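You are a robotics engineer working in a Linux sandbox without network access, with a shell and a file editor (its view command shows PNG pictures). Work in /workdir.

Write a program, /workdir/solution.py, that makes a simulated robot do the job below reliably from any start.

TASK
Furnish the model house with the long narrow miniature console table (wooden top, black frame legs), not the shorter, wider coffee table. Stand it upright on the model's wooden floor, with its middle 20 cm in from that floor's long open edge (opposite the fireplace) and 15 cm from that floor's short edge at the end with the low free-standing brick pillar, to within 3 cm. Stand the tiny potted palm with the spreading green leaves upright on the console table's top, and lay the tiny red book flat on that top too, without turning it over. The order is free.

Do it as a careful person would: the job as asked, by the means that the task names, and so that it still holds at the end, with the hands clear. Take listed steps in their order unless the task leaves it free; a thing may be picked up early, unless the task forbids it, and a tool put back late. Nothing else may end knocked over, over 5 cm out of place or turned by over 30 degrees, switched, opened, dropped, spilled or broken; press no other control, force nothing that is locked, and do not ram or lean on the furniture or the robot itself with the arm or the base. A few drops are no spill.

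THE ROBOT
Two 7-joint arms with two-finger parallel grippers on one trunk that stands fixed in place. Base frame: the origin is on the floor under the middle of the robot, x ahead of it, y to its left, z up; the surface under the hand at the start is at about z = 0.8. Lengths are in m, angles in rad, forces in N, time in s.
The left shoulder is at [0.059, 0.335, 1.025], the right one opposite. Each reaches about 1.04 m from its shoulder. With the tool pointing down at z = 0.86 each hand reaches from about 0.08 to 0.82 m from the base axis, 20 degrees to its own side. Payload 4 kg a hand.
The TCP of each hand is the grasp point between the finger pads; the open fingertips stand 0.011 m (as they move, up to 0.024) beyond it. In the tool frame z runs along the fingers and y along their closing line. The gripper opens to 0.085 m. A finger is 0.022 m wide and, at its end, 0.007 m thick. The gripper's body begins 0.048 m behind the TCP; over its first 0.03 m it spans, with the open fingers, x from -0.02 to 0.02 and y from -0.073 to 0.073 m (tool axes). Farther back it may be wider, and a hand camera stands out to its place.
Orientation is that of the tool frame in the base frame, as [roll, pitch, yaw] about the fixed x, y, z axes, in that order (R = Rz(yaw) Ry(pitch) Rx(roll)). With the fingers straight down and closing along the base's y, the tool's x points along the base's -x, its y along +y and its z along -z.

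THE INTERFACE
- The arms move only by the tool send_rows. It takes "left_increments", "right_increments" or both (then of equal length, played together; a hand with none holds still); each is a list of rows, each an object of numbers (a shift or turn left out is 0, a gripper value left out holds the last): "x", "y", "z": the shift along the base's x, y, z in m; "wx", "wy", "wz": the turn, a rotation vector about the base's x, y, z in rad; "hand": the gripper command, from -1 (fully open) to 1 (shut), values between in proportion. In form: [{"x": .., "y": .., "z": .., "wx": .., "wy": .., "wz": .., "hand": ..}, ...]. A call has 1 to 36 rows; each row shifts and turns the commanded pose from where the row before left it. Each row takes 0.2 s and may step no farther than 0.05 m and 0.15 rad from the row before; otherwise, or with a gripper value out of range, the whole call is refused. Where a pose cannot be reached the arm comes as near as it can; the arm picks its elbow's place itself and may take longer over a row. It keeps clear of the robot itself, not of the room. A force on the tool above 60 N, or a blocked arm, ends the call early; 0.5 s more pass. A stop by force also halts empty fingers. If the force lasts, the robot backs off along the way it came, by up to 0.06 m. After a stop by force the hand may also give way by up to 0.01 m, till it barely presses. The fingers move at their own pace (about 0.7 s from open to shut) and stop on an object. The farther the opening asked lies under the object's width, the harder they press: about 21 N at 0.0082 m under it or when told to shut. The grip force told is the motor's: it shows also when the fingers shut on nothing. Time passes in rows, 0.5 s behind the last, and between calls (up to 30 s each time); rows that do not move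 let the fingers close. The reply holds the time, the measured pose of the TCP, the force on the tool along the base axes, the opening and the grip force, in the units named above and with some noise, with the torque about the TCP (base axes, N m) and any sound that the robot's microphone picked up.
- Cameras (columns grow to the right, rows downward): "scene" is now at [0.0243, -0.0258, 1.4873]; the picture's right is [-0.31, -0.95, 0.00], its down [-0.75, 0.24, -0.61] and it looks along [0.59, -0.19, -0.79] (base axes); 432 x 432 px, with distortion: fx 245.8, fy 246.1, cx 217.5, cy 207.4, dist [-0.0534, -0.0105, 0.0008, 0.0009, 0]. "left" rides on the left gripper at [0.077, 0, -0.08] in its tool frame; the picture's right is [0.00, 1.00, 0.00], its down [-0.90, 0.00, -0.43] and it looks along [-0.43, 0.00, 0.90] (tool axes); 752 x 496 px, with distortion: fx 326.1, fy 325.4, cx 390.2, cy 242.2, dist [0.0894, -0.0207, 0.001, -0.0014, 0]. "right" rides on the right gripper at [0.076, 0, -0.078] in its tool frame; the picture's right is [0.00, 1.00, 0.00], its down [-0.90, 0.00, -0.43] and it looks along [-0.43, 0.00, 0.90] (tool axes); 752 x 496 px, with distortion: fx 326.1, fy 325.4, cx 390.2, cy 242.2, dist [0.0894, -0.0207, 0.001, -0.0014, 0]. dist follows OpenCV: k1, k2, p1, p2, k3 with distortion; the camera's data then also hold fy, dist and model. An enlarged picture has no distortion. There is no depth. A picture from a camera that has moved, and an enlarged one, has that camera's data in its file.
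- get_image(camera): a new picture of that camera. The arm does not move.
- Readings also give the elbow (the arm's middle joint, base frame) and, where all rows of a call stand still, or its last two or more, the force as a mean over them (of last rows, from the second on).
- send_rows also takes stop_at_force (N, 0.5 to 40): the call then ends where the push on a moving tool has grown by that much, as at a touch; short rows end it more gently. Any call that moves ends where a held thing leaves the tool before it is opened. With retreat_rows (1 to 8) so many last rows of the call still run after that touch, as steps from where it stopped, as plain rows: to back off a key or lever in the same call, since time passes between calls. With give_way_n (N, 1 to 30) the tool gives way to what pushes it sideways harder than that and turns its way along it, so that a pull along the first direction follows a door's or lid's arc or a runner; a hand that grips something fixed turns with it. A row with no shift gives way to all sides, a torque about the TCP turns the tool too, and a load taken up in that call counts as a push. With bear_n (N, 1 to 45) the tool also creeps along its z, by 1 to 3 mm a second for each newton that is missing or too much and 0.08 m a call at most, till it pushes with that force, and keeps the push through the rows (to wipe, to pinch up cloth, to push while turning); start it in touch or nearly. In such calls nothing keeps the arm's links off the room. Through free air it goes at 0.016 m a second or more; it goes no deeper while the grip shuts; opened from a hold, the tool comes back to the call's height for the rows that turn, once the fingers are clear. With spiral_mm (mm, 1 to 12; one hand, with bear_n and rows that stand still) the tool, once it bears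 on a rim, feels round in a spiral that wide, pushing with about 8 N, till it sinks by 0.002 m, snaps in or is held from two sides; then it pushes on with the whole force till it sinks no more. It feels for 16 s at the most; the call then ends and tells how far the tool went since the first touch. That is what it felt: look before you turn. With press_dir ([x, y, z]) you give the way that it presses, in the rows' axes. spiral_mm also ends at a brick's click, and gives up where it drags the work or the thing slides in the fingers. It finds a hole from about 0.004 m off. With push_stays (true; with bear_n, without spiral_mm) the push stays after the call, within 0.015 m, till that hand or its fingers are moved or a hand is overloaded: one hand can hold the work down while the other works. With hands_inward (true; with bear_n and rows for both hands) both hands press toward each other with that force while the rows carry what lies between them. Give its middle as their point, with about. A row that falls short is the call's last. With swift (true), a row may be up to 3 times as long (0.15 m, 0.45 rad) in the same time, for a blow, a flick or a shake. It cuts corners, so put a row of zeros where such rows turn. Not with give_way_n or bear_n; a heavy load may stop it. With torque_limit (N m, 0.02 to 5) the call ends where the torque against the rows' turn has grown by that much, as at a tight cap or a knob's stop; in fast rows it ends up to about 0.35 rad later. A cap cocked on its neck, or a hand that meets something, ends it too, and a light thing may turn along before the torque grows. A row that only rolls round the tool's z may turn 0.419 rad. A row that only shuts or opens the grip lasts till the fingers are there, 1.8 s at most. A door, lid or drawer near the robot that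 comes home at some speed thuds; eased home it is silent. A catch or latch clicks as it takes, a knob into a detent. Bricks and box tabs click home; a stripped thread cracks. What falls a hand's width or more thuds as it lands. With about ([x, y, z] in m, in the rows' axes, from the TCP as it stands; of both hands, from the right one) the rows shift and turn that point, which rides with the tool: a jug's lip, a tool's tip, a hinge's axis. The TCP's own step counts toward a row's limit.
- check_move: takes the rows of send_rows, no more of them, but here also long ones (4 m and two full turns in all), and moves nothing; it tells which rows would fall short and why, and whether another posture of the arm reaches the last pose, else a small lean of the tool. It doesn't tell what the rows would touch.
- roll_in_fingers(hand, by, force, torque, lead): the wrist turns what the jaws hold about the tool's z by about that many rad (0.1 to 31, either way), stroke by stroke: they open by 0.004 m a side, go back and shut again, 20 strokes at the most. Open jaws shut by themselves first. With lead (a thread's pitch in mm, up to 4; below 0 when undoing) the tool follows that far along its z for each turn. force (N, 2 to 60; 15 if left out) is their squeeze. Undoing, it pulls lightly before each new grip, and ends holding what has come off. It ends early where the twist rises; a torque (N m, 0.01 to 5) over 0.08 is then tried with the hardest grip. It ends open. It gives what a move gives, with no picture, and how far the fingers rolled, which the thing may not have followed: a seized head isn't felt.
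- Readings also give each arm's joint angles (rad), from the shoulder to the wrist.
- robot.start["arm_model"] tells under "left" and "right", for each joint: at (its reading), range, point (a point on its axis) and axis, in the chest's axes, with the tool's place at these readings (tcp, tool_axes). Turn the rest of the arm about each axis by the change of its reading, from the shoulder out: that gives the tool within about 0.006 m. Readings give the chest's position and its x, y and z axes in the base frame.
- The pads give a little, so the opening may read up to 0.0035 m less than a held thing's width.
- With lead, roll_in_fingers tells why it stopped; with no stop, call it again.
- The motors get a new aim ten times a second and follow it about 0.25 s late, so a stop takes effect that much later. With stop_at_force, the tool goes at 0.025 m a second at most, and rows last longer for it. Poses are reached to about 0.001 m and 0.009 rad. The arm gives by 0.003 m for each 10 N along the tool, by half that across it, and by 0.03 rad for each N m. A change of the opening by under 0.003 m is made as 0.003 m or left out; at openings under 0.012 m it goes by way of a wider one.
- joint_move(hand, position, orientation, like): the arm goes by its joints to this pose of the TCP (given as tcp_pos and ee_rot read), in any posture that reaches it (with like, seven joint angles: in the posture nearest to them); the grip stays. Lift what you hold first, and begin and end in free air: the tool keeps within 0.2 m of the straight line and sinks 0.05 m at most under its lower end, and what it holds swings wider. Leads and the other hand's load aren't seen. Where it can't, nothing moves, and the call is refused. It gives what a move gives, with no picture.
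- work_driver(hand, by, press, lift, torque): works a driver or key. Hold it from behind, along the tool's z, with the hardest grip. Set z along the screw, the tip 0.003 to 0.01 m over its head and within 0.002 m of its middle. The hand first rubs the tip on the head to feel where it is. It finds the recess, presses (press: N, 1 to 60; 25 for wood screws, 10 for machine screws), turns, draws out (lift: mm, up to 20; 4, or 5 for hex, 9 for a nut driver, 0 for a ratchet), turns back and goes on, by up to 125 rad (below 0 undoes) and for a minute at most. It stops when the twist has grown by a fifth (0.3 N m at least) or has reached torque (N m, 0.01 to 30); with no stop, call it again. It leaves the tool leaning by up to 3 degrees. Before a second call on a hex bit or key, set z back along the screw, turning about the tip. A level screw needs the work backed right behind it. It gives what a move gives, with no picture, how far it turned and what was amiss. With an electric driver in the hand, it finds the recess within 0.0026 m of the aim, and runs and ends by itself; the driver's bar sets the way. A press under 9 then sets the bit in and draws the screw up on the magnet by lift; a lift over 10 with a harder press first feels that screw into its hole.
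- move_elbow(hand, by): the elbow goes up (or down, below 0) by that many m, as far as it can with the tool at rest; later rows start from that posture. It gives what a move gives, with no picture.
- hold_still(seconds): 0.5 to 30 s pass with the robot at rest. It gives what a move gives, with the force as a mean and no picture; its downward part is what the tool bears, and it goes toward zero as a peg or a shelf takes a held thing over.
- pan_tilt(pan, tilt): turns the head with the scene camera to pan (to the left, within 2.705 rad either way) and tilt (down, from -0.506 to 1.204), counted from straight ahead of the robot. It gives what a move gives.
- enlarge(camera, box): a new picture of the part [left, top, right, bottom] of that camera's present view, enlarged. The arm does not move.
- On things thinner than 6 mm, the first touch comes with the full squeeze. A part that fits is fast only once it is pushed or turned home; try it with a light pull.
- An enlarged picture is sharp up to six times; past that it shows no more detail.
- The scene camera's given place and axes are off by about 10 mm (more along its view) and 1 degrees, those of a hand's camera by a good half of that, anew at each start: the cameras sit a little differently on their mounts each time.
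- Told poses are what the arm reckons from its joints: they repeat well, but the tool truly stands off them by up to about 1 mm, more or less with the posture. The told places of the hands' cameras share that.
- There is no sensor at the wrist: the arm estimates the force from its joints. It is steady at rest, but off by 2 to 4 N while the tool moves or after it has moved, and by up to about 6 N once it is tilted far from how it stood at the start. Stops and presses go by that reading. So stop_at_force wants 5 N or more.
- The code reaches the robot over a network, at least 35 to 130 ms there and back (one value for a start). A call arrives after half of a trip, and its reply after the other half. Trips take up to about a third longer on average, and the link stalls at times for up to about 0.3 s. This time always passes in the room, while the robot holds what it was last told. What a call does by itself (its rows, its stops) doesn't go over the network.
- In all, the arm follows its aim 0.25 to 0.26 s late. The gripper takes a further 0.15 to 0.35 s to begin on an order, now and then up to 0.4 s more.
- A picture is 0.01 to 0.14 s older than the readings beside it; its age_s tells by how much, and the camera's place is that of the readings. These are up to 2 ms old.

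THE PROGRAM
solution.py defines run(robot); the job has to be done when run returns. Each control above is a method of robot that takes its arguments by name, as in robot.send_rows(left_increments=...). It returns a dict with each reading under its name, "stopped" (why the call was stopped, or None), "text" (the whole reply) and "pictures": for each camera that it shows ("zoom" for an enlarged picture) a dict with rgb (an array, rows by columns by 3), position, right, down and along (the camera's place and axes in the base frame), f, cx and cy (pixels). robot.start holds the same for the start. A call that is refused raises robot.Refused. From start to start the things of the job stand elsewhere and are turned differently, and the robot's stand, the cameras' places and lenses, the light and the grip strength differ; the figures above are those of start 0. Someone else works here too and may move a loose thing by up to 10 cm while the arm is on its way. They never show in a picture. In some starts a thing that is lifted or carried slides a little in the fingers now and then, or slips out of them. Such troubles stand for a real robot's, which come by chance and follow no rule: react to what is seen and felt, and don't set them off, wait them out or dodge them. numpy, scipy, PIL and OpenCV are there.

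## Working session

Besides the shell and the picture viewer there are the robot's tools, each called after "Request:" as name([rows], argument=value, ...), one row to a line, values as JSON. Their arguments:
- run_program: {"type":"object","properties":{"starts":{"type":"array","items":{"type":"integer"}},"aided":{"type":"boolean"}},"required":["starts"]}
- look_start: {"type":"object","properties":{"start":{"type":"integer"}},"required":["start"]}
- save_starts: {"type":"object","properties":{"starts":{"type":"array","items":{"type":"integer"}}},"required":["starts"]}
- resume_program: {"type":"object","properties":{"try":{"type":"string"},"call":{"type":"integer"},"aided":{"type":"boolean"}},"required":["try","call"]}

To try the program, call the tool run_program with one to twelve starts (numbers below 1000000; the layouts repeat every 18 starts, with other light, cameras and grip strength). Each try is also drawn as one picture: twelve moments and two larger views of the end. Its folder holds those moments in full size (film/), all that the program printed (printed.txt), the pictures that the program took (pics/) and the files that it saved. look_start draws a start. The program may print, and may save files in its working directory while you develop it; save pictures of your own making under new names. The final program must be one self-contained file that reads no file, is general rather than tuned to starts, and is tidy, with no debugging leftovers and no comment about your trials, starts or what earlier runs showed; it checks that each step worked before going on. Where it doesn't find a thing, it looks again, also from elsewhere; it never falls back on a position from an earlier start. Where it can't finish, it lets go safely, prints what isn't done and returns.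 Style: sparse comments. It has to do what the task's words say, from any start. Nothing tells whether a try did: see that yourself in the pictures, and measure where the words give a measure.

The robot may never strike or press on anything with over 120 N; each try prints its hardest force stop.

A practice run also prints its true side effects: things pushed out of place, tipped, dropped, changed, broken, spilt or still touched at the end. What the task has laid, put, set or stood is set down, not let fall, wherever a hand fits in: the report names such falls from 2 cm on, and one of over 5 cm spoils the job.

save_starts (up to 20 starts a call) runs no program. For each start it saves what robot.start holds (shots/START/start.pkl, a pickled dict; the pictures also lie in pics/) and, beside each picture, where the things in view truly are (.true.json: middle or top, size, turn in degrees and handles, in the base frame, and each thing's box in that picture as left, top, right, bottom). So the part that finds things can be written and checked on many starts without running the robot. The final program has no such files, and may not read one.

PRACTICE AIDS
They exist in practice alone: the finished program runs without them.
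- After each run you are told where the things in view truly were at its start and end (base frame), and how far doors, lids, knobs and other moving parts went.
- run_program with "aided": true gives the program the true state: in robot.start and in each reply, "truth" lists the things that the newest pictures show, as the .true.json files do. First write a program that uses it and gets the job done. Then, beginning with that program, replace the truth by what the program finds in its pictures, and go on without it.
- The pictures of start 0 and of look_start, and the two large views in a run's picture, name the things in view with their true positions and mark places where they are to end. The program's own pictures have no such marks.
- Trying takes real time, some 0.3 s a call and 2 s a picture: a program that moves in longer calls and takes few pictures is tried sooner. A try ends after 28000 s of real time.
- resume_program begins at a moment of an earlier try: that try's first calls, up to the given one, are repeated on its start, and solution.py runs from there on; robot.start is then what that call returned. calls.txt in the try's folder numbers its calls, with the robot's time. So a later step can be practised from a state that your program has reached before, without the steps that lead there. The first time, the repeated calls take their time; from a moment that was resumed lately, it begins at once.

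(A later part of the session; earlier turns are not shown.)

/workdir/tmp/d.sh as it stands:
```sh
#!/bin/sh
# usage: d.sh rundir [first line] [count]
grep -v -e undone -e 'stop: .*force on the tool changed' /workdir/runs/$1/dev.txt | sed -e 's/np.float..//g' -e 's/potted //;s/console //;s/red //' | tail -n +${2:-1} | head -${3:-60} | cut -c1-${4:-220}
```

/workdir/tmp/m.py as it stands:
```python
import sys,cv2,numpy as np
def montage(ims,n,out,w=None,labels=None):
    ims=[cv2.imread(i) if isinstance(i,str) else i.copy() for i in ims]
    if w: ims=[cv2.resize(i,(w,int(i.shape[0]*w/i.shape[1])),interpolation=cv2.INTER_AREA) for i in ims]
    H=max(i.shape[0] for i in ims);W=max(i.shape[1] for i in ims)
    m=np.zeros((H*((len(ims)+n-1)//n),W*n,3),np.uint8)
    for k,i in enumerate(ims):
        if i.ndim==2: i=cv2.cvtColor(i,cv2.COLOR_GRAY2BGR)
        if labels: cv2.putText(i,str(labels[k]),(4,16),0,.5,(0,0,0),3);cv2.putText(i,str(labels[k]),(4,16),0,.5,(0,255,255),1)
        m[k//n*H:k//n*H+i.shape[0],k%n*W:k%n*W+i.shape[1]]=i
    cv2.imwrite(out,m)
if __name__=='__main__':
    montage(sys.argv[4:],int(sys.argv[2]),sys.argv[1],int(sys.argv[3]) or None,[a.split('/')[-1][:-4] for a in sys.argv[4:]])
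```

Request:
run_program(starts=[107,108,109,110,111,112,113,114], aided=true)

```text
start 107: the program ran to its end; ended at 226 s after 141 calls; force stops 0; side effects: none; picture: runs/018_start107/film.png
truly, at the start (base frame, m): miniature console table middle [0.625, -0.02, 0.818], turned 92.0 degrees; model right room floor top [0.485, -0.15, 0.812], turned 90.0 degrees; miniature potted palm middle [0.54, 0.012, 0.811], turned 179.0 degrees; miniature console top top [0.625, -0.02, 0.837], turned 92.0 degrees; miniature book middle [0.645, 0.146, 0.802], turned -13.0 degrees; miniature box tree middle [0.353, -0.313, 0.928], turned 90.0 degrees; keep box lid middle [0.294, 0.2, 0.858], turned to -0.0 degrees (shut 0.0, open 105.0); floor veneer strip middle [0.43, 0.207, 0.801], turned -178.0 degrees; floor veneer strip middle [0.43, 0.175, 0.801], turned -180.0 degrees; resin armchair print middle [0.465, 0.311, 0.822], turned -180.0 degrees; wooden keep box middle [0.29, 0.2, 0.827], turned 90.0 degrees; miniature floor lamp middle [0.545, 0.15, 0.841], turned 90.0 degrees; miniature armchair middle [0.47, 0.095, 0.818], turned 170.0 degrees; miniature grey sofa middle [0.506, -0.305, 0.832], turned 94.0 degrees; model house middle [0.5, -0.41, 1.006], turned 90.0 degrees; soft dusting brush middle [0.575, 0.246, 0.805], turned 179.0 degrees
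truly, at the end (base frame, m): miniature console table middle [0.499, -0.2, 0.831], turned 89.0 degrees; model right room floor top [0.485, -0.15, 0.812], turned 90.0 degrees; miniature potted palm middle [0.504, -0.2, 0.86], turned -161.0 degrees; miniature console top top [0.499, -0.2, 0.849], turned 89.0 degrees; miniature book middle [0.464, -0.199, 0.851], turned -92.0 degrees; miniature armchair middle [0.475, 0.015, 0.818], turned -175.0 degrees; miniature armchair middle [0.47, 0.095, 0.818], turned 170.0 degrees; miniature coffee table middle [0.59, 0.065, 0.81], turned 87.0 degrees; miniature rug middle [0.326, 0.038, 0.801], its own corners [[0.396, -0.017, 0.801], [0.397, 0.082, 0.801], [0.258, 0.09, 0.801], [0.257, -0.008, 0.801]], 100% lying open; miniature grey sofa middle [0.506, -0.305, 0.832], turned 94.0 degrees; miniature floor lamp middle [0.545, 0.15, 0.841], turned 90.0 degrees; miniature vase middle [0.615, 0.12, 0.808], turned 90.0 degrees; floor veneer strip middle [0.43, 0.175, 0.801], turned -180.0 degrees; model house middle [0.5, -0.41, 1.006], turned 90.0 degrees; miniature cushion middle [0.718, -0.008, 0.804], turned 102.0 degrees; miniature fruit bowl middle [0.615, 0.155, 0.804], turned 90.0 degrees
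truly, parts that move: keep box lid turns from 0 (shut) to 105 (open) degrees: -0 at the start, -0 to -0 on the way, -0 at the end; miniature lamp switch slides from 0 (shut) to 4 (open) mm: 0 at the start, 0 to 0 on the way, 0 at the end; curing box door turns from 0 (shut) to 115 (open) degrees: 0 at the start, 0 to 0 on the way, 0 at the end
Done.

start 108: the program ran to its end; ended at 620 s after 481 calls; force stops 0; side effects: console tipped; picture: runs/018_start108/film.png
truly, at the start (base frame, m): miniature console table middle [0.61, 0.0, 0.818], turned 92.0 degrees; model right room floor top [0.485, -0.15, 0.812], turned 90.0 degrees; miniature potted palm middle [0.549, 0.114, 0.811], turned -29.0 degrees; miniature console top top [0.61, 0.0, 0.837], turned 92.0 degrees; miniature book middle [0.461, 0.152, 0.802], turned -50.0 degrees; miniature grey sofa middle [0.506, -0.305, 0.832], turned 94.0 degrees; miniature floor lamp middle [0.545, 0.15, 0.841], turned 90.0 degrees; resin armchair print middle [0.465, 0.311, 0.822], turned -180.0 degrees; soft dusting brush middle [0.575, 0.246, 0.805], turned 179.0 degrees; floor veneer strip middle [0.43, 0.207, 0.801], turned -178.0 degrees; floor veneer strip middle [0.43, 0.175, 0.801], turned -180.0 degrees; miniature lamp switch middle [0.558, 0.148, 0.803], slid to 0.0 (shut 0.0, open 0.004); miniature armchair middle [0.47, 0.095, 0.818], turned 170.0 degrees; miniature log middle [0.363, -0.32, 0.844], turned 90.0 degrees; steel drip tray middle [0.465, 0.346, 0.806], turned 90.0 degrees; model house middle [0.5, -0.41, 1.006], turned 90.0 degrees
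truly, at the end (base frame, m): miniature console table middle [0.604, 0.066, 0.821], turned 97.0 degrees; miniature potted palm middle [0.549, 0.114, 0.811], turned -29.0 degrees; miniature console top top [0.602, 0.08, 0.833], turned 97.0 degrees; miniature book middle [0.461, 0.152, 0.802], turned -50.0 degrees; miniature log middle [0.709, 0.238, 0.807], turned 90.0 degrees; miniature log middle [0.718, 0.221, 0.807], turned 90.0 degrees; miniature log middle [0.712, 0.202, 0.807], turned 90.0 degrees; log dish middle [0.715, 0.215, 0.807], turned 90.0 degrees; miniature log middle [0.721, 0.19, 0.807], turned 90.0 degrees; miniature book middle [0.67, 0.164, 0.802], turned 125.0 degrees; miniature book middle [0.664, 0.137, 0.802], turned 100.0 degrees; white brick panel middle [0.705, 0.36, 0.805], turned 92.0 degrees; miniature fruit bowl middle [0.615, 0.155, 0.804], turned 90.0 degrees; miniature cushion middle [0.74, 0.125, 0.804], turned 94.0 degrees; soft dusting brush middle [0.575, 0.246, 0.805], turned 179.0 degrees; miniature floor lamp middle [0.545, 0.15, 0.841], turned 90.0 degrees
truly, parts that move: miniature lamp switch slides from 0 (shut) to 4 (open) mm: 0 at the start, 0 to 0 on the way, 0 at the end; keep box lid turns from 0 (shut) to 105 (open) degrees: -0 at the start, -0 to -0 on the way, -0 at the end; curing box door turns from 0 (shut) to 115 (open) degrees: 0 at the start, 0 to 0 on the way, 0 at the end; curing time dial turns from -60 (shut) to 60 (open) degrees: -60 at the start, -60 to -60 on the way, -60 at the end
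the console table is no longer where it was seen
the console table was not found
the console table was not found
CRASH ts": rows[first:first + 36]}, **options)
                   ~~~~~~~~~~~~~~~~~~~~^^^^^^^^^^^^^^^^^^^^^^^^^^^^^^^^^^^^^^^^^^^^^^^^^^^^^^^^^^^^^
  File "solution.py", line 1091, in f
    if n[0] > 480: raise SystemError('too long')
                   ^^^^^^^^^^^^^^^^^^^^^^^^^^^^^
SystemError: too long

start 109: the program ran to its end; ended at 351 s after 237 calls; force stops 0; side effects: none; picture: runs/018_start109/film.png
truly, at the start (base frame, m): miniature console table middle [0.625, 0.047, 0.818], turned 92.0 degrees; model right room floor top [0.485, -0.1, 0.812], turned 90.0 degrees; miniature potted palm middle [0.651, 0.095, 0.811], turned -167.0 degrees; miniature console top top [0.625, 0.047, 0.837], turned 92.0 degrees; miniature book middle [0.529, 0.161, 0.802], turned -22.0 degrees; miniature box tree middle [0.353, -0.263, 0.928], turned 90.0 degrees; keep box lid middle [0.294, 0.25, 0.858], turned to -0.0 degrees (shut 0.0, open 105.0); model house middle [0.5, -0.36, 1.006], turned 90.0 degrees; miniature grey sofa middle [0.507, -0.255, 0.832], turned 94.0 degrees; floor veneer strip middle [0.43, 0.225, 0.801], turned -180.0 degrees; miniature armchair middle [0.47, 0.145, 0.818], turned 170.0 degrees; floor veneer strip middle [0.43, 0.257, 0.801], turned -178.0 degrees; wooden keep box middle [0.29, 0.25, 0.827], turned 90.0 degrees; miniature floor lamp middle [0.545, 0.2, 0.841], turned 90.0 degrees; resin armchair print middle [0.465, 0.361, 0.822], turned -180.0 degrees; miniature armchair middle [0.475, 0.065, 0.818], turned -175.0 degrees
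truly, at the end (base frame, m): miniature console table middle [0.5, -0.146, 0.831], turned 91.0 degrees; model right room floor top [0.485, -0.1, 0.812], turned 90.0 degrees; miniature potted palm middle [0.505, -0.146, 0.86], turned -160.0 degrees; miniature console top top [0.5, -0.146, 0.849], turned 91.0 degrees; miniature book middle [0.465, -0.148, 0.851], turned -89.0 degrees; miniature armchair middle [0.475, 0.065, 0.818], turned -175.0 degrees; miniature armchair middle [0.47, 0.145, 0.818], turned 170.0 degrees; miniature coffee table middle [0.59, 0.115, 0.81], turned 87.0 degrees; miniature rug middle [0.326, 0.088, 0.801], its own corners [[0.396, 0.034, 0.801], [0.396, 0.132, 0.801], [0.258, 0.14, 0.801], [0.257, 0.042, 0.801]], 100% lying open; miniature grey sofa middle [0.507, -0.255, 0.832], turned 94.0 degrees; miniature floor lamp middle [0.545, 0.2, 0.841], turned 90.0 degrees; miniature vase middle [0.615, 0.17, 0.808], turned 90.0 degrees; floor veneer strip middle [0.43, 0.225, 0.801], turned -180.0 degrees; model house middle [0.5, -0.36, 1.006], turned 90.0 degrees; miniature cushion middle [0.718, 0.042, 0.804], turned 102.0 degrees; miniature fruit bowl middle [0.615, 0.205, 0.804], turned 90.0 degrees
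truly, parts that move: keep box lid turns from 0 (shut) to 105 (open) degrees: -0 at the start, -0 to -0 on the way, -0 at the end; miniature lamp switch slides from 0 (shut) to 4 (open) mm: 0 at the start, 0 to 0 on the way, 0 at the end
the console table slipped out
no room to take the red book
no room to take the red book
the red book slipped out
Done.

start 110: the program ran to its end; ended at 632 s after 481 calls; force stops 0; side effects: console tipped; picture: runs/018_start110/film.png
truly, at the start (base frame, m): miniature console table middle [0.557, 0.082, 0.818], turned 92.0 degrees; model right room floor top [0.435, -0.05, 0.812], turned 90.0 degrees; miniature potted palm middle [0.517, 0.291, 0.811], turned 74.0 degrees; miniature console top top [0.557, 0.082, 0.837], turned 92.0 degrees; miniature book middle [0.473, 0.162, 0.802], turned -39.0 degrees; miniature floor lamp middle [0.495, 0.25, 0.841], turned 90.0 degrees; miniature box tree middle [0.303, -0.213, 0.928], turned 90.0 degrees; soft dusting brush middle [0.525, 0.346, 0.805], turned 179.0 degrees; resin armchair print middle [0.415, 0.411, 0.822], turned -180.0 degrees; miniature fruit bowl middle [0.565, 0.255, 0.804], turned 90.0 degrees; miniature vase middle [0.565, 0.22, 0.808], turned 90.0 degrees; floor veneer strip middle [0.38, 0.307, 0.801], turned -178.0 degrees; miniature armchair middle [0.42, 0.195, 0.818], turned 170.0 degrees; floor veneer strip middle [0.38, 0.275, 0.801], turned -180.0 degrees; miniature coffee table middle [0.54, 0.165, 0.81], turned 87.0 degrees; miniature book middle [0.62, 0.264, 0.802], turned 125.0 degrees
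truly, at the end (base frame, m): miniature console table middle [0.555, 0.15, 0.818], turned -80.0 degrees; model right room floor top [0.435, -0.05, 0.812], turned 90.0 degrees; miniature potted palm middle [0.517, 0.291, 0.811], turned 74.0 degrees; miniature console top top [0.555, 0.15, 0.8], turned -80.0 degrees; miniature book middle [0.473, 0.162, 0.802], turned -39.0 degrees; miniature coffee table middle [0.536, 0.178, 0.81], turned 100.0 degrees; miniature cushion middle [0.668, 0.092, 0.804], turned 102.0 degrees; miniature cushion middle [0.696, 0.126, 0.804], turned 58.0 degrees; miniature cushion middle [0.662, 0.184, 0.804], turned 125.0 degrees; miniature vase middle [0.565, 0.22, 0.808], turned 90.0 degrees; miniature floor lamp middle [0.495, 0.25, 0.841], turned 90.0 degrees; miniature book middle [0.614, 0.237, 0.802], turned 100.0 degrees; miniature armchair middle [0.425, 0.115, 0.818], turned -175.0 degrees; miniature fruit bowl middle [0.565, 0.255, 0.804], turned 90.0 degrees; miniature cushion middle [0.69, 0.225, 0.804], turned 94.0 degrees; miniature book middle [0.62, 0.264, 0.802], turned 125.0 degrees
truly, parts that move: miniature lamp switch slides from 0 (shut) to 4 (open) mm: 0 at the start, 0 to 0 on the way, 0 at the end; keep box lid turns from 0 (shut) to 105 (open) degrees: -0 at the start, -0 to -0 on the way, -0 at the end
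the console table is no longer where it was seen
the console table was not found
the console table was not found
the console table was not found
CRASH ts": rows[first:first + 36]}, **options)
                   ~~~~~~~~~~~~~~~~~~~~^^^^^^^^^^^^^^^^^^^^^^^^^^^^^^^^^^^^^^^^^^^^^^^^^^^^^^^^^^^^^
  File "solution.py", line 1091, in f
    if n[0] > 480: raise SystemError('too long')
                   ^^^^^^^^^^^^^^^^^^^^^^^^^^^^^
SystemError: too long

start 111: the program ran to its end; ended at 327 s after 205 calls; force stops 0; side effects: none; picture: runs/018_start111/film.png
truly, at the start (base frame, m): miniature console table middle [0.61, 0.029, 0.818], turned 92.0 degrees; model right room floor top [0.485, -0.1, 0.812], turned 90.0 degrees; miniature potted palm middle [0.424, 0.078, 0.811], turned -79.0 degrees; miniature console top top [0.61, 0.029, 0.837], turned 92.0 degrees; miniature book middle [0.598, 0.068, 0.802], turned -146.0 degrees; model house middle [0.5, -0.36, 1.006], turned 90.0 degrees; miniature grey sofa middle [0.507, -0.255, 0.832], turned 94.0 degrees; miniature log middle [0.362, -0.278, 0.847], turned 90.0 degrees; miniature log middle [0.363, -0.27, 0.844], turned 90.0 degrees; miniature log middle [0.361, -0.285, 0.844], turned 90.0 degrees; miniature log middle [0.363, -0.284, 0.835], turned 90.0 degrees; miniature log middle [0.361, -0.265, 0.834], turned 90.0 degrees; miniature log middle [0.362, -0.29, 0.834], turned 90.0 degrees; miniature armchair middle [0.47, 0.145, 0.818], turned 170.0 degrees; miniature armchair middle [0.475, 0.065, 0.818], turned -175.0 degrees; miniature floor lamp middle [0.545, 0.2, 0.841], turned 90.0 degrees
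truly, at the end (base frame, m): miniature console table middle [0.501, -0.148, 0.831], turned 90.0 degrees; model right room floor top [0.485, -0.1, 0.812], turned 90.0 degrees; miniature potted palm middle [0.515, -0.147, 0.86], turned -85.0 degrees; miniature console top top [0.501, -0.148, 0.849], turned 90.0 degrees; miniature book middle [0.486, -0.148, 0.851], turned -90.0 degrees; miniature armchair middle [0.475, 0.065, 0.818], turned -175.0 degrees; miniature armchair middle [0.47, 0.145, 0.818], turned 170.0 degrees; miniature coffee table middle [0.59, 0.115, 0.81], turned 87.0 degrees; miniature rug middle [0.326, 0.088, 0.801], its own corners [[0.396, 0.034, 0.801], [0.396, 0.132, 0.801], [0.258, 0.14, 0.801], [0.257, 0.042, 0.801]], 100% lying open; miniature grey sofa middle [0.507, -0.255, 0.832], turned 94.0 degrees; miniature floor lamp middle [0.545, 0.2, 0.841], turned 90.0 degrees; miniature vase middle [0.615, 0.17, 0.808], turned 90.0 degrees; model house middle [0.5, -0.36, 1.006], turned 90.0 degrees; floor veneer strip middle [0.43, 0.225, 0.801], turned -180.0 degrees; miniature cushion middle [0.718, 0.042, 0.804], turned 102.0 degrees; miniature fruit bowl middle [0.615, 0.205, 0.804], turned 90.0 degrees
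truly, parts that move: keep box lid turns from 0 (shut) to 105 (open) degrees: -0 at the start, -0 to -0 on the way, -0 at the end; miniature lamp switch slides from 0 (shut) to 4 (open) mm: 0 at the start, 0 to 0 on the way, 0 at the end
the console table slipped out
the red book slipped out
Done.

start 112: the program ran to its end; ended at 237 s after 142 calls; force stops 0; side effects: none; picture: runs/018_start112/film.png
truly, at the start (base frame, m): miniature console table middle [0.56, 0.0, 0.818], turned 92.0 degrees; model right room floor top [0.435, -0.15, 0.812], turned 90.0 degrees; miniature potted palm middle [0.453, 0.194, 0.811], turned -157.0 degrees; miniature console top top [0.56, 0.0, 0.837], turned 92.0 degrees; miniature book middle [0.499, 0.293, 0.802], turned 137.0 degrees; miniature floor lamp middle [0.495, 0.15, 0.841], turned 90.0 degrees; soft dusting brush middle [0.525, 0.246, 0.805], turned 179.0 degrees; miniature lamp switch middle [0.508, 0.148, 0.803], slid to 0.0 (shut 0.0, open 0.004); resin armchair print middle [0.415, 0.311, 0.822], turned -180.0 degrees; miniature fruit bowl middle [0.565, 0.155, 0.804], turned 90.0 degrees; miniature vase middle [0.565, 0.12, 0.808], turned 90.0 degrees; floor veneer strip middle [0.38, 0.207, 0.801], turned -178.0 degrees; miniature armchair middle [0.42, 0.095, 0.818], turned 170.0 degrees; floor veneer strip middle [0.38, 0.175, 0.801], turned -180.0 degrees; miniature armchair middle [0.425, 0.015, 0.818], turned -175.0 degrees; miniature book middle [0.62, 0.164, 0.802], turned 125.0 degrees
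truly, at the end (base frame, m): miniature console table middle [0.451, -0.197, 0.831], turned 90.0 degrees; model right room floor top [0.435, -0.15, 0.812], turned 90.0 degrees; miniature potted palm middle [0.456, -0.198, 0.86], turned -82.0 degrees; miniature console top top [0.451, -0.197, 0.849], turned 90.0 degrees; miniature book middle [0.421, -0.198, 0.851], turned 90.0 degrees; miniature armchair middle [0.425, 0.015, 0.818], turned -175.0 degrees; miniature armchair middle [0.42, 0.095, 0.818], turned 170.0 degrees; miniature coffee table middle [0.54, 0.065, 0.81], turned 87.0 degrees; miniature rug middle [0.276, 0.038, 0.801], its own corners [[0.346, -0.017, 0.801], [0.347, 0.082, 0.801], [0.208, 0.09, 0.801], [0.207, -0.008, 0.801]], 100% lying open; miniature grey sofa middle [0.456, -0.305, 0.832], turned 94.0 degrees; miniature floor lamp middle [0.495, 0.15, 0.841], turned 90.0 degrees; miniature vase middle [0.565, 0.12, 0.808], turned 90.0 degrees; miniature cushion middle [0.668, -0.008, 0.804], turned 102.0 degrees; floor veneer strip middle [0.38, 0.175, 0.801], turned -180.0 degrees; model house middle [0.45, -0.41, 1.006], turned 90.0 degrees; miniature fruit bowl middle [0.565, 0.155, 0.804], turned 90.0 degrees
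truly, parts that move: miniature lamp switch slides from 0 (shut) to 4 (open) mm: 0 at the start, 0 to 0 on the way, 0 at the end; keep box lid turns from 0 (shut) to 105 (open) degrees: -0 at the start, -0 to -0 on the way, -0 at the end; curing box door turns from 0 (shut) to 115 (open) degrees: 0 at the start, 0 to 0 on the way, 0 at the end
Done.

start 113: the program ran to its end; ended at 299 s after 184 calls; force stops 0; side effects: none; picture: runs/018_start113/film.png
truly, at the start (base frame, m): miniature console table middle [0.579, 0.095, 0.818], turned 92.0 degrees; model right room floor top [0.435, -0.05, 0.812], turned 90.0 degrees; miniature potted palm middle [0.504, 0.302, 0.811], turned 149.0 degrees; miniature console top top [0.579, 0.095, 0.837], turned 92.0 degrees; miniature book middle [0.593, 0.305, 0.802], turned 45.0 degrees; miniature grey sofa middle [0.456, -0.205, 0.832], turned 94.0 degrees; miniature log middle [0.313, -0.22, 0.844], turned 90.0 degrees; resin armchair print middle [0.415, 0.411, 0.822], turned -180.0 degrees; soft dusting brush middle [0.525, 0.346, 0.805], turned 179.0 degrees; miniature log middle [0.311, -0.228, 0.847], turned 90.0 degrees; model house middle [0.45, -0.31, 1.006], turned 90.0 degrees; miniature log middle [0.31, -0.215, 0.834], turned 90.0 degrees; miniature floor lamp middle [0.495, 0.25, 0.841], turned 90.0 degrees; miniature log middle [0.31, -0.235, 0.844], turned 90.0 degrees; miniature log middle [0.313, -0.227, 0.834], turned 90.0 degrees; miniature log middle [0.313, -0.234, 0.835], turned 90.0 degrees
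truly, at the end (base frame, m): miniature console table middle [0.452, -0.094, 0.831], turned 90.0 degrees; model right room floor top [0.435, -0.05, 0.812], turned 90.0 degrees; miniature potted palm middle [0.457, -0.098, 0.86], turned 111.0 degrees; miniature console top top [0.452, -0.094, 0.849], turned 90.0 degrees; miniature book middle [0.417, -0.095, 0.851], turned 90.0 degrees; miniature armchair middle [0.425, 0.115, 0.818], turned -175.0 degrees; miniature armchair middle [0.42, 0.195, 0.818], turned 170.0 degrees; miniature coffee table middle [0.53, 0.172, 0.81], turned 87.0 degrees; miniature rug middle [0.276, 0.138, 0.801], its own corners [[0.346, 0.083, 0.801], [0.347, 0.182, 0.801], [0.208, 0.19, 0.801], [0.207, 0.092, 0.801]], 100% lying open; miniature grey sofa middle [0.456, -0.205, 0.832], turned 94.0 degrees; miniature floor lamp middle [0.495, 0.25, 0.841], turned 90.0 degrees; miniature vase middle [0.565, 0.22, 0.808], turned 90.0 degrees; floor veneer strip middle [0.38, 0.275, 0.801], turned -180.0 degrees; model house middle [0.45, -0.31, 1.006], turned 90.0 degrees; miniature cushion middle [0.668, 0.092, 0.804], turned 102.0 degrees; miniature fruit bowl middle [0.565, 0.255, 0.804], turned 90.0 degrees
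truly, parts that move: curing box door turns from 0 (shut) to 115 (open) degrees: 0 at the start, 0 to 0 on the way, 0 at the end; miniature lamp switch slides from 0 (shut) to 4 (open) mm: 0 at the start, 0 to 0 on the way, 0 at the end; keep box lid turns from 0 (shut) to 105 (open) degrees: -0 at the start, -0 to -0 on the way, -0 at the end
the console table is no longer where it was seen
nothing bears the console table
nothing bears the console table
nothing bears the console table
Done.

start 114: the program ran to its end; ended at 231 s after 142 calls; force stops 0; side effects: none; picture: runs/018_start114/film.png
truly, at the start (base frame, m): miniature console table middle [0.531, 0.056, 0.818], turned 92.0 degrees; model right room floor top [0.435, -0.1, 0.812], turned 90.0 degrees; miniature potted palm middle [0.53, 0.164, 0.811], turned -67.0 degrees; miniature console top top [0.531, 0.056, 0.837], turned 92.0 degrees; miniature book middle [0.447, 0.232, 0.802], turned -103.0 degrees; miniature floor lamp middle [0.495, 0.2, 0.841], turned 90.0 degrees; soft dusting brush middle [0.525, 0.296, 0.805], turned 179.0 degrees; resin armchair print middle [0.415, 0.361, 0.822], turned -180.0 degrees; miniature grey sofa middle [0.456, -0.255, 0.832], turned 94.0 degrees; floor veneer strip middle [0.38, 0.257, 0.801], turned -178.0 degrees; miniature armchair middle [0.42, 0.145, 0.818], turned 170.0 degrees; miniature fruit bowl middle [0.565, 0.205, 0.804], turned 90.0 degrees; floor veneer strip middle [0.38, 0.225, 0.801], turned -180.0 degrees; miniature vase middle [0.565, 0.17, 0.808], turned 90.0 degrees; miniature coffee table middle [0.54, 0.115, 0.81], turned 87.0 degrees; steel drip tray middle [0.415, 0.396, 0.806], turned 90.0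 degrees
truly, at the end (base frame, m): miniature console table middle [0.45, -0.147, 0.831], turned 90.0 degrees; model right room floor top [0.435, -0.1, 0.812], turned 90.0 degrees; miniature potted palm middle [0.455, -0.148, 0.86], turned 8.0 degrees; miniature console top top [0.45, -0.147, 0.849], turned 90.0 degrees; miniature book middle [0.416, -0.146, 0.851], turned -90.0 degrees; miniature armchair middle [0.425, 0.065, 0.818], turned -175.0 degrees; miniature armchair middle [0.42, 0.145, 0.818], turned 170.0 degrees; miniature coffee table middle [0.54, 0.115, 0.81], turned 87.0 degrees; miniature rug middle [0.276, 0.088, 0.801], its own corners [[0.346, 0.033, 0.801], [0.347, 0.132, 0.801], [0.208, 0.14, 0.801], [0.207, 0.042, 0.801]], 100% lying open; miniature grey sofa middle [0.456, -0.255, 0.832], turned 94.0 degrees; miniature floor lamp middle [0.495, 0.2, 0.841], turned 90.0 degrees; miniature vase middle [0.565, 0.17, 0.808], turned 90.0 degrees; floor veneer strip middle [0.38, 0.225, 0.801], turned -180.0 degrees; miniature cushion middle [0.668, 0.042, 0.804], turned 102.0 degrees; model house middle [0.45, -0.36, 1.006], turned 90.0 degrees; miniature fruit bowl middle [0.565, 0.205, 0.804], turned 90.0 degrees
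truly, parts that move: miniature lamp switch slides from 0 (shut) to 4 (open) mm: 0 at the start, 0 to 0 on the way, 0 at the end; keep box lid turns from 0 (shut) to 105 (open) degrees: -0 at the start, -0 to -0 on the way, -0 at the end
Done.
```

```bash
cd /workdir; tmp/d.sh 018_start108 4 6; echo; tmp/d.sh 018_start110 4 6; echo; tmp/d.sh 018_start113 4 30 170; for n in 108 110 113; do ls runs/018_start$n/pics/*.png | sort -V | sed -n '27,32p' | tr '\n' ' '; done; python3 tmp/m.py tmp/v.png 3 500 $(for n in 108 110 113; do ls runs/018_start$n/pics/*.png | sort -V | sed -n '27,28p;36p'; done)
```

```text
#57 scan 4 [0.96] ('table', [0.6101, -0.001, 0.799], 2, ([0.61, 0.0, 0.818], 92.0, 0))
#57 grasp table [0.6101, -0.001, 0.844] [0.0389, -0.0, 0.0] 0.023 0.033 (13.6, 14.0)
#60 offset None ((0.0185), (0.012420222), (0.008041096))
#60 SETBACK in pick the table is no longer where it was seen
#70 scan 4 [0.4, 0.6]
#78 scan 4 [0.54]

#57 scan 4 [0.99] ('table', [0.557, 0.0822, 0.7995], 2, ([0.557, 0.082, 0.818], 92.0, 0)) (' book', [0.473, 0.1618, 0.8003], 52, ([0.473, 0.162, 0.802], -39.0, 0))
#57 grasp table [0.557, 0.0822, 0.8445] [0.0359, -0.0, 0.0] 0.023 0.033 (6.9, 12.5)
#60 offset None ((-0.0185), (0.0019698662), (0.0046373135))
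#60 SETBACK in pick the table is no longer where it was seen
#70 scan 4 [0.19, 0.51]
#78 scan 4 [0.37] (' book', [0.4729, 0.1617, 0.8002], 52, ([0.473, 0.162, 0.802], -39.0, 0))

#57 scan 4 [0.94] ('table', [0.5786, 0.0934, 0.7986], 2, ([0.579, 0.095, 0.818], 92.0, 0))
#57 grasp table [0.5786, 0.0934, 0.8436] [0.0359, -0.0, 0.0] 0.023 0.033 (14.2, 14.1)
#60 offset None ((-0.0185), (0.032610178), (0.0059797824))
#60 SETBACK in pick the table is no longer where it was seen
#70 scan 4 [0.31]
#78 scan 4 [0.73] ('table', [0.5434, 0.1501, 0.7989], 1, ([0.535, 0.15, 0.818], 90.0, 0))
#86 scan 4 [0.81] ('table', [0.5352, 0.1498, 0.7996], 0, ([0.535, 0.15, 0.818], 90.0, 0)) (' palm', [0.5045, 0.3006, 0.8], 129, ([0.504, 0.302, 0.811], 149.0, 0))
#86 grasp table [0.4951, 0.1499, 0.8467] [-0.002, 0.3, 0.0] 0.023 0.033 (4.6, 5.2)
#89 offset -0.0014999999999999979 ((-0.0014999999999999979), (0.10506091), (0.492204))
#92 picked table [0.4954, 0.1488, 0.8473] [0.002, 0.305, -0.0016] 0.0241 18.7 ([0.535, 0.15, 0.819], 90.0, 0)
#92 place [0.4502, -0.0984, 0.8117] 0.0
#92 way 31 len 0.43 z [17, 18, 18, 28, 45, 91, 91, 28, 27, 27, 27]
#94 way 4 len 0.00 z [27, 27]
#95 way 4 len 0.00 z [28, 28]
#96 way 4 len 0.00 z [28, 28]
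#98 carried table [0.4106, -0.0989, 0.8546] [0.004, 0.307, -0.0036] 0.0237 17.0 ([0.453, -0.098, 0.831], 90.0, 0)
#99 touch False off -5.9
#99 place [0.4511, -0.0997, 0.8117] -0.0
#99 way 4 len 0.00 z [28, 28]
#101 carried table [0.4105, -0.0966, 0.8585] [-0.001, 0.29, 0.0106] 0.0237 17.1 ([0.452, -0.095, 0.835], 90.0, 1)
#102 touch False off -5.8
#102 place [0.4498, -0.0964, 0.8117] 0.0
#102 way 4 len 0.00 z [28, 28]
#104 carried table [0.4097, -0.0951, 0.8652] [0.003, 0.307, 0.0004] 0.0237 16.6 ([0.452, -0.094, 0.843], 90.0, 1)
#105 touch False off -6.0
#105 place [0.4503, -0.0961, 0.8117] 0.0
#105 way 4 len 0.00 z [27, 27]
#107 carried table [0.4098, -0.0948, 0.8648] [0.003, 0.308, -0.0006] 0.0237 17.1 ([0.452, -0.094, 0.843], 90.0, 0)
#108 touch True off -6.0
#120 scan 4 [0.87] ('table', [0.4508, -0.0955, 0.812], 0, ([0.452, -0.094, 0.831], 90.0, 0))
runs/018_start108/pics/061_zoom.png runs/018_start108/pics/063_zoom.png runs/018_start108/pics/065_zoom.png runs/018_start108/pics/067_zoom.png runs/018_start108/pics/071_zoom.png runs/018_start108/pics/076_zoom.png runs/018_start110/pics/061_zoom.png runs/018_start110/pics/063_zoom.png runs/018_start110/pics/065_zoom.png runs/018_start110/pics/067_zoom.png runs/018_start110/pics/071_zoom.png runs/018_start110/pics/076_zoom.png runs/018_start113/pics/061_zoom.png runs/018_start113/pics/063_zoom.png runs/018_start113/pics/065_zoom.png runs/018_start113/pics/067_zoom.png runs/018_start113/pics/072_zoom.png runs/018_start113/pics/077_zoom.png 
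```

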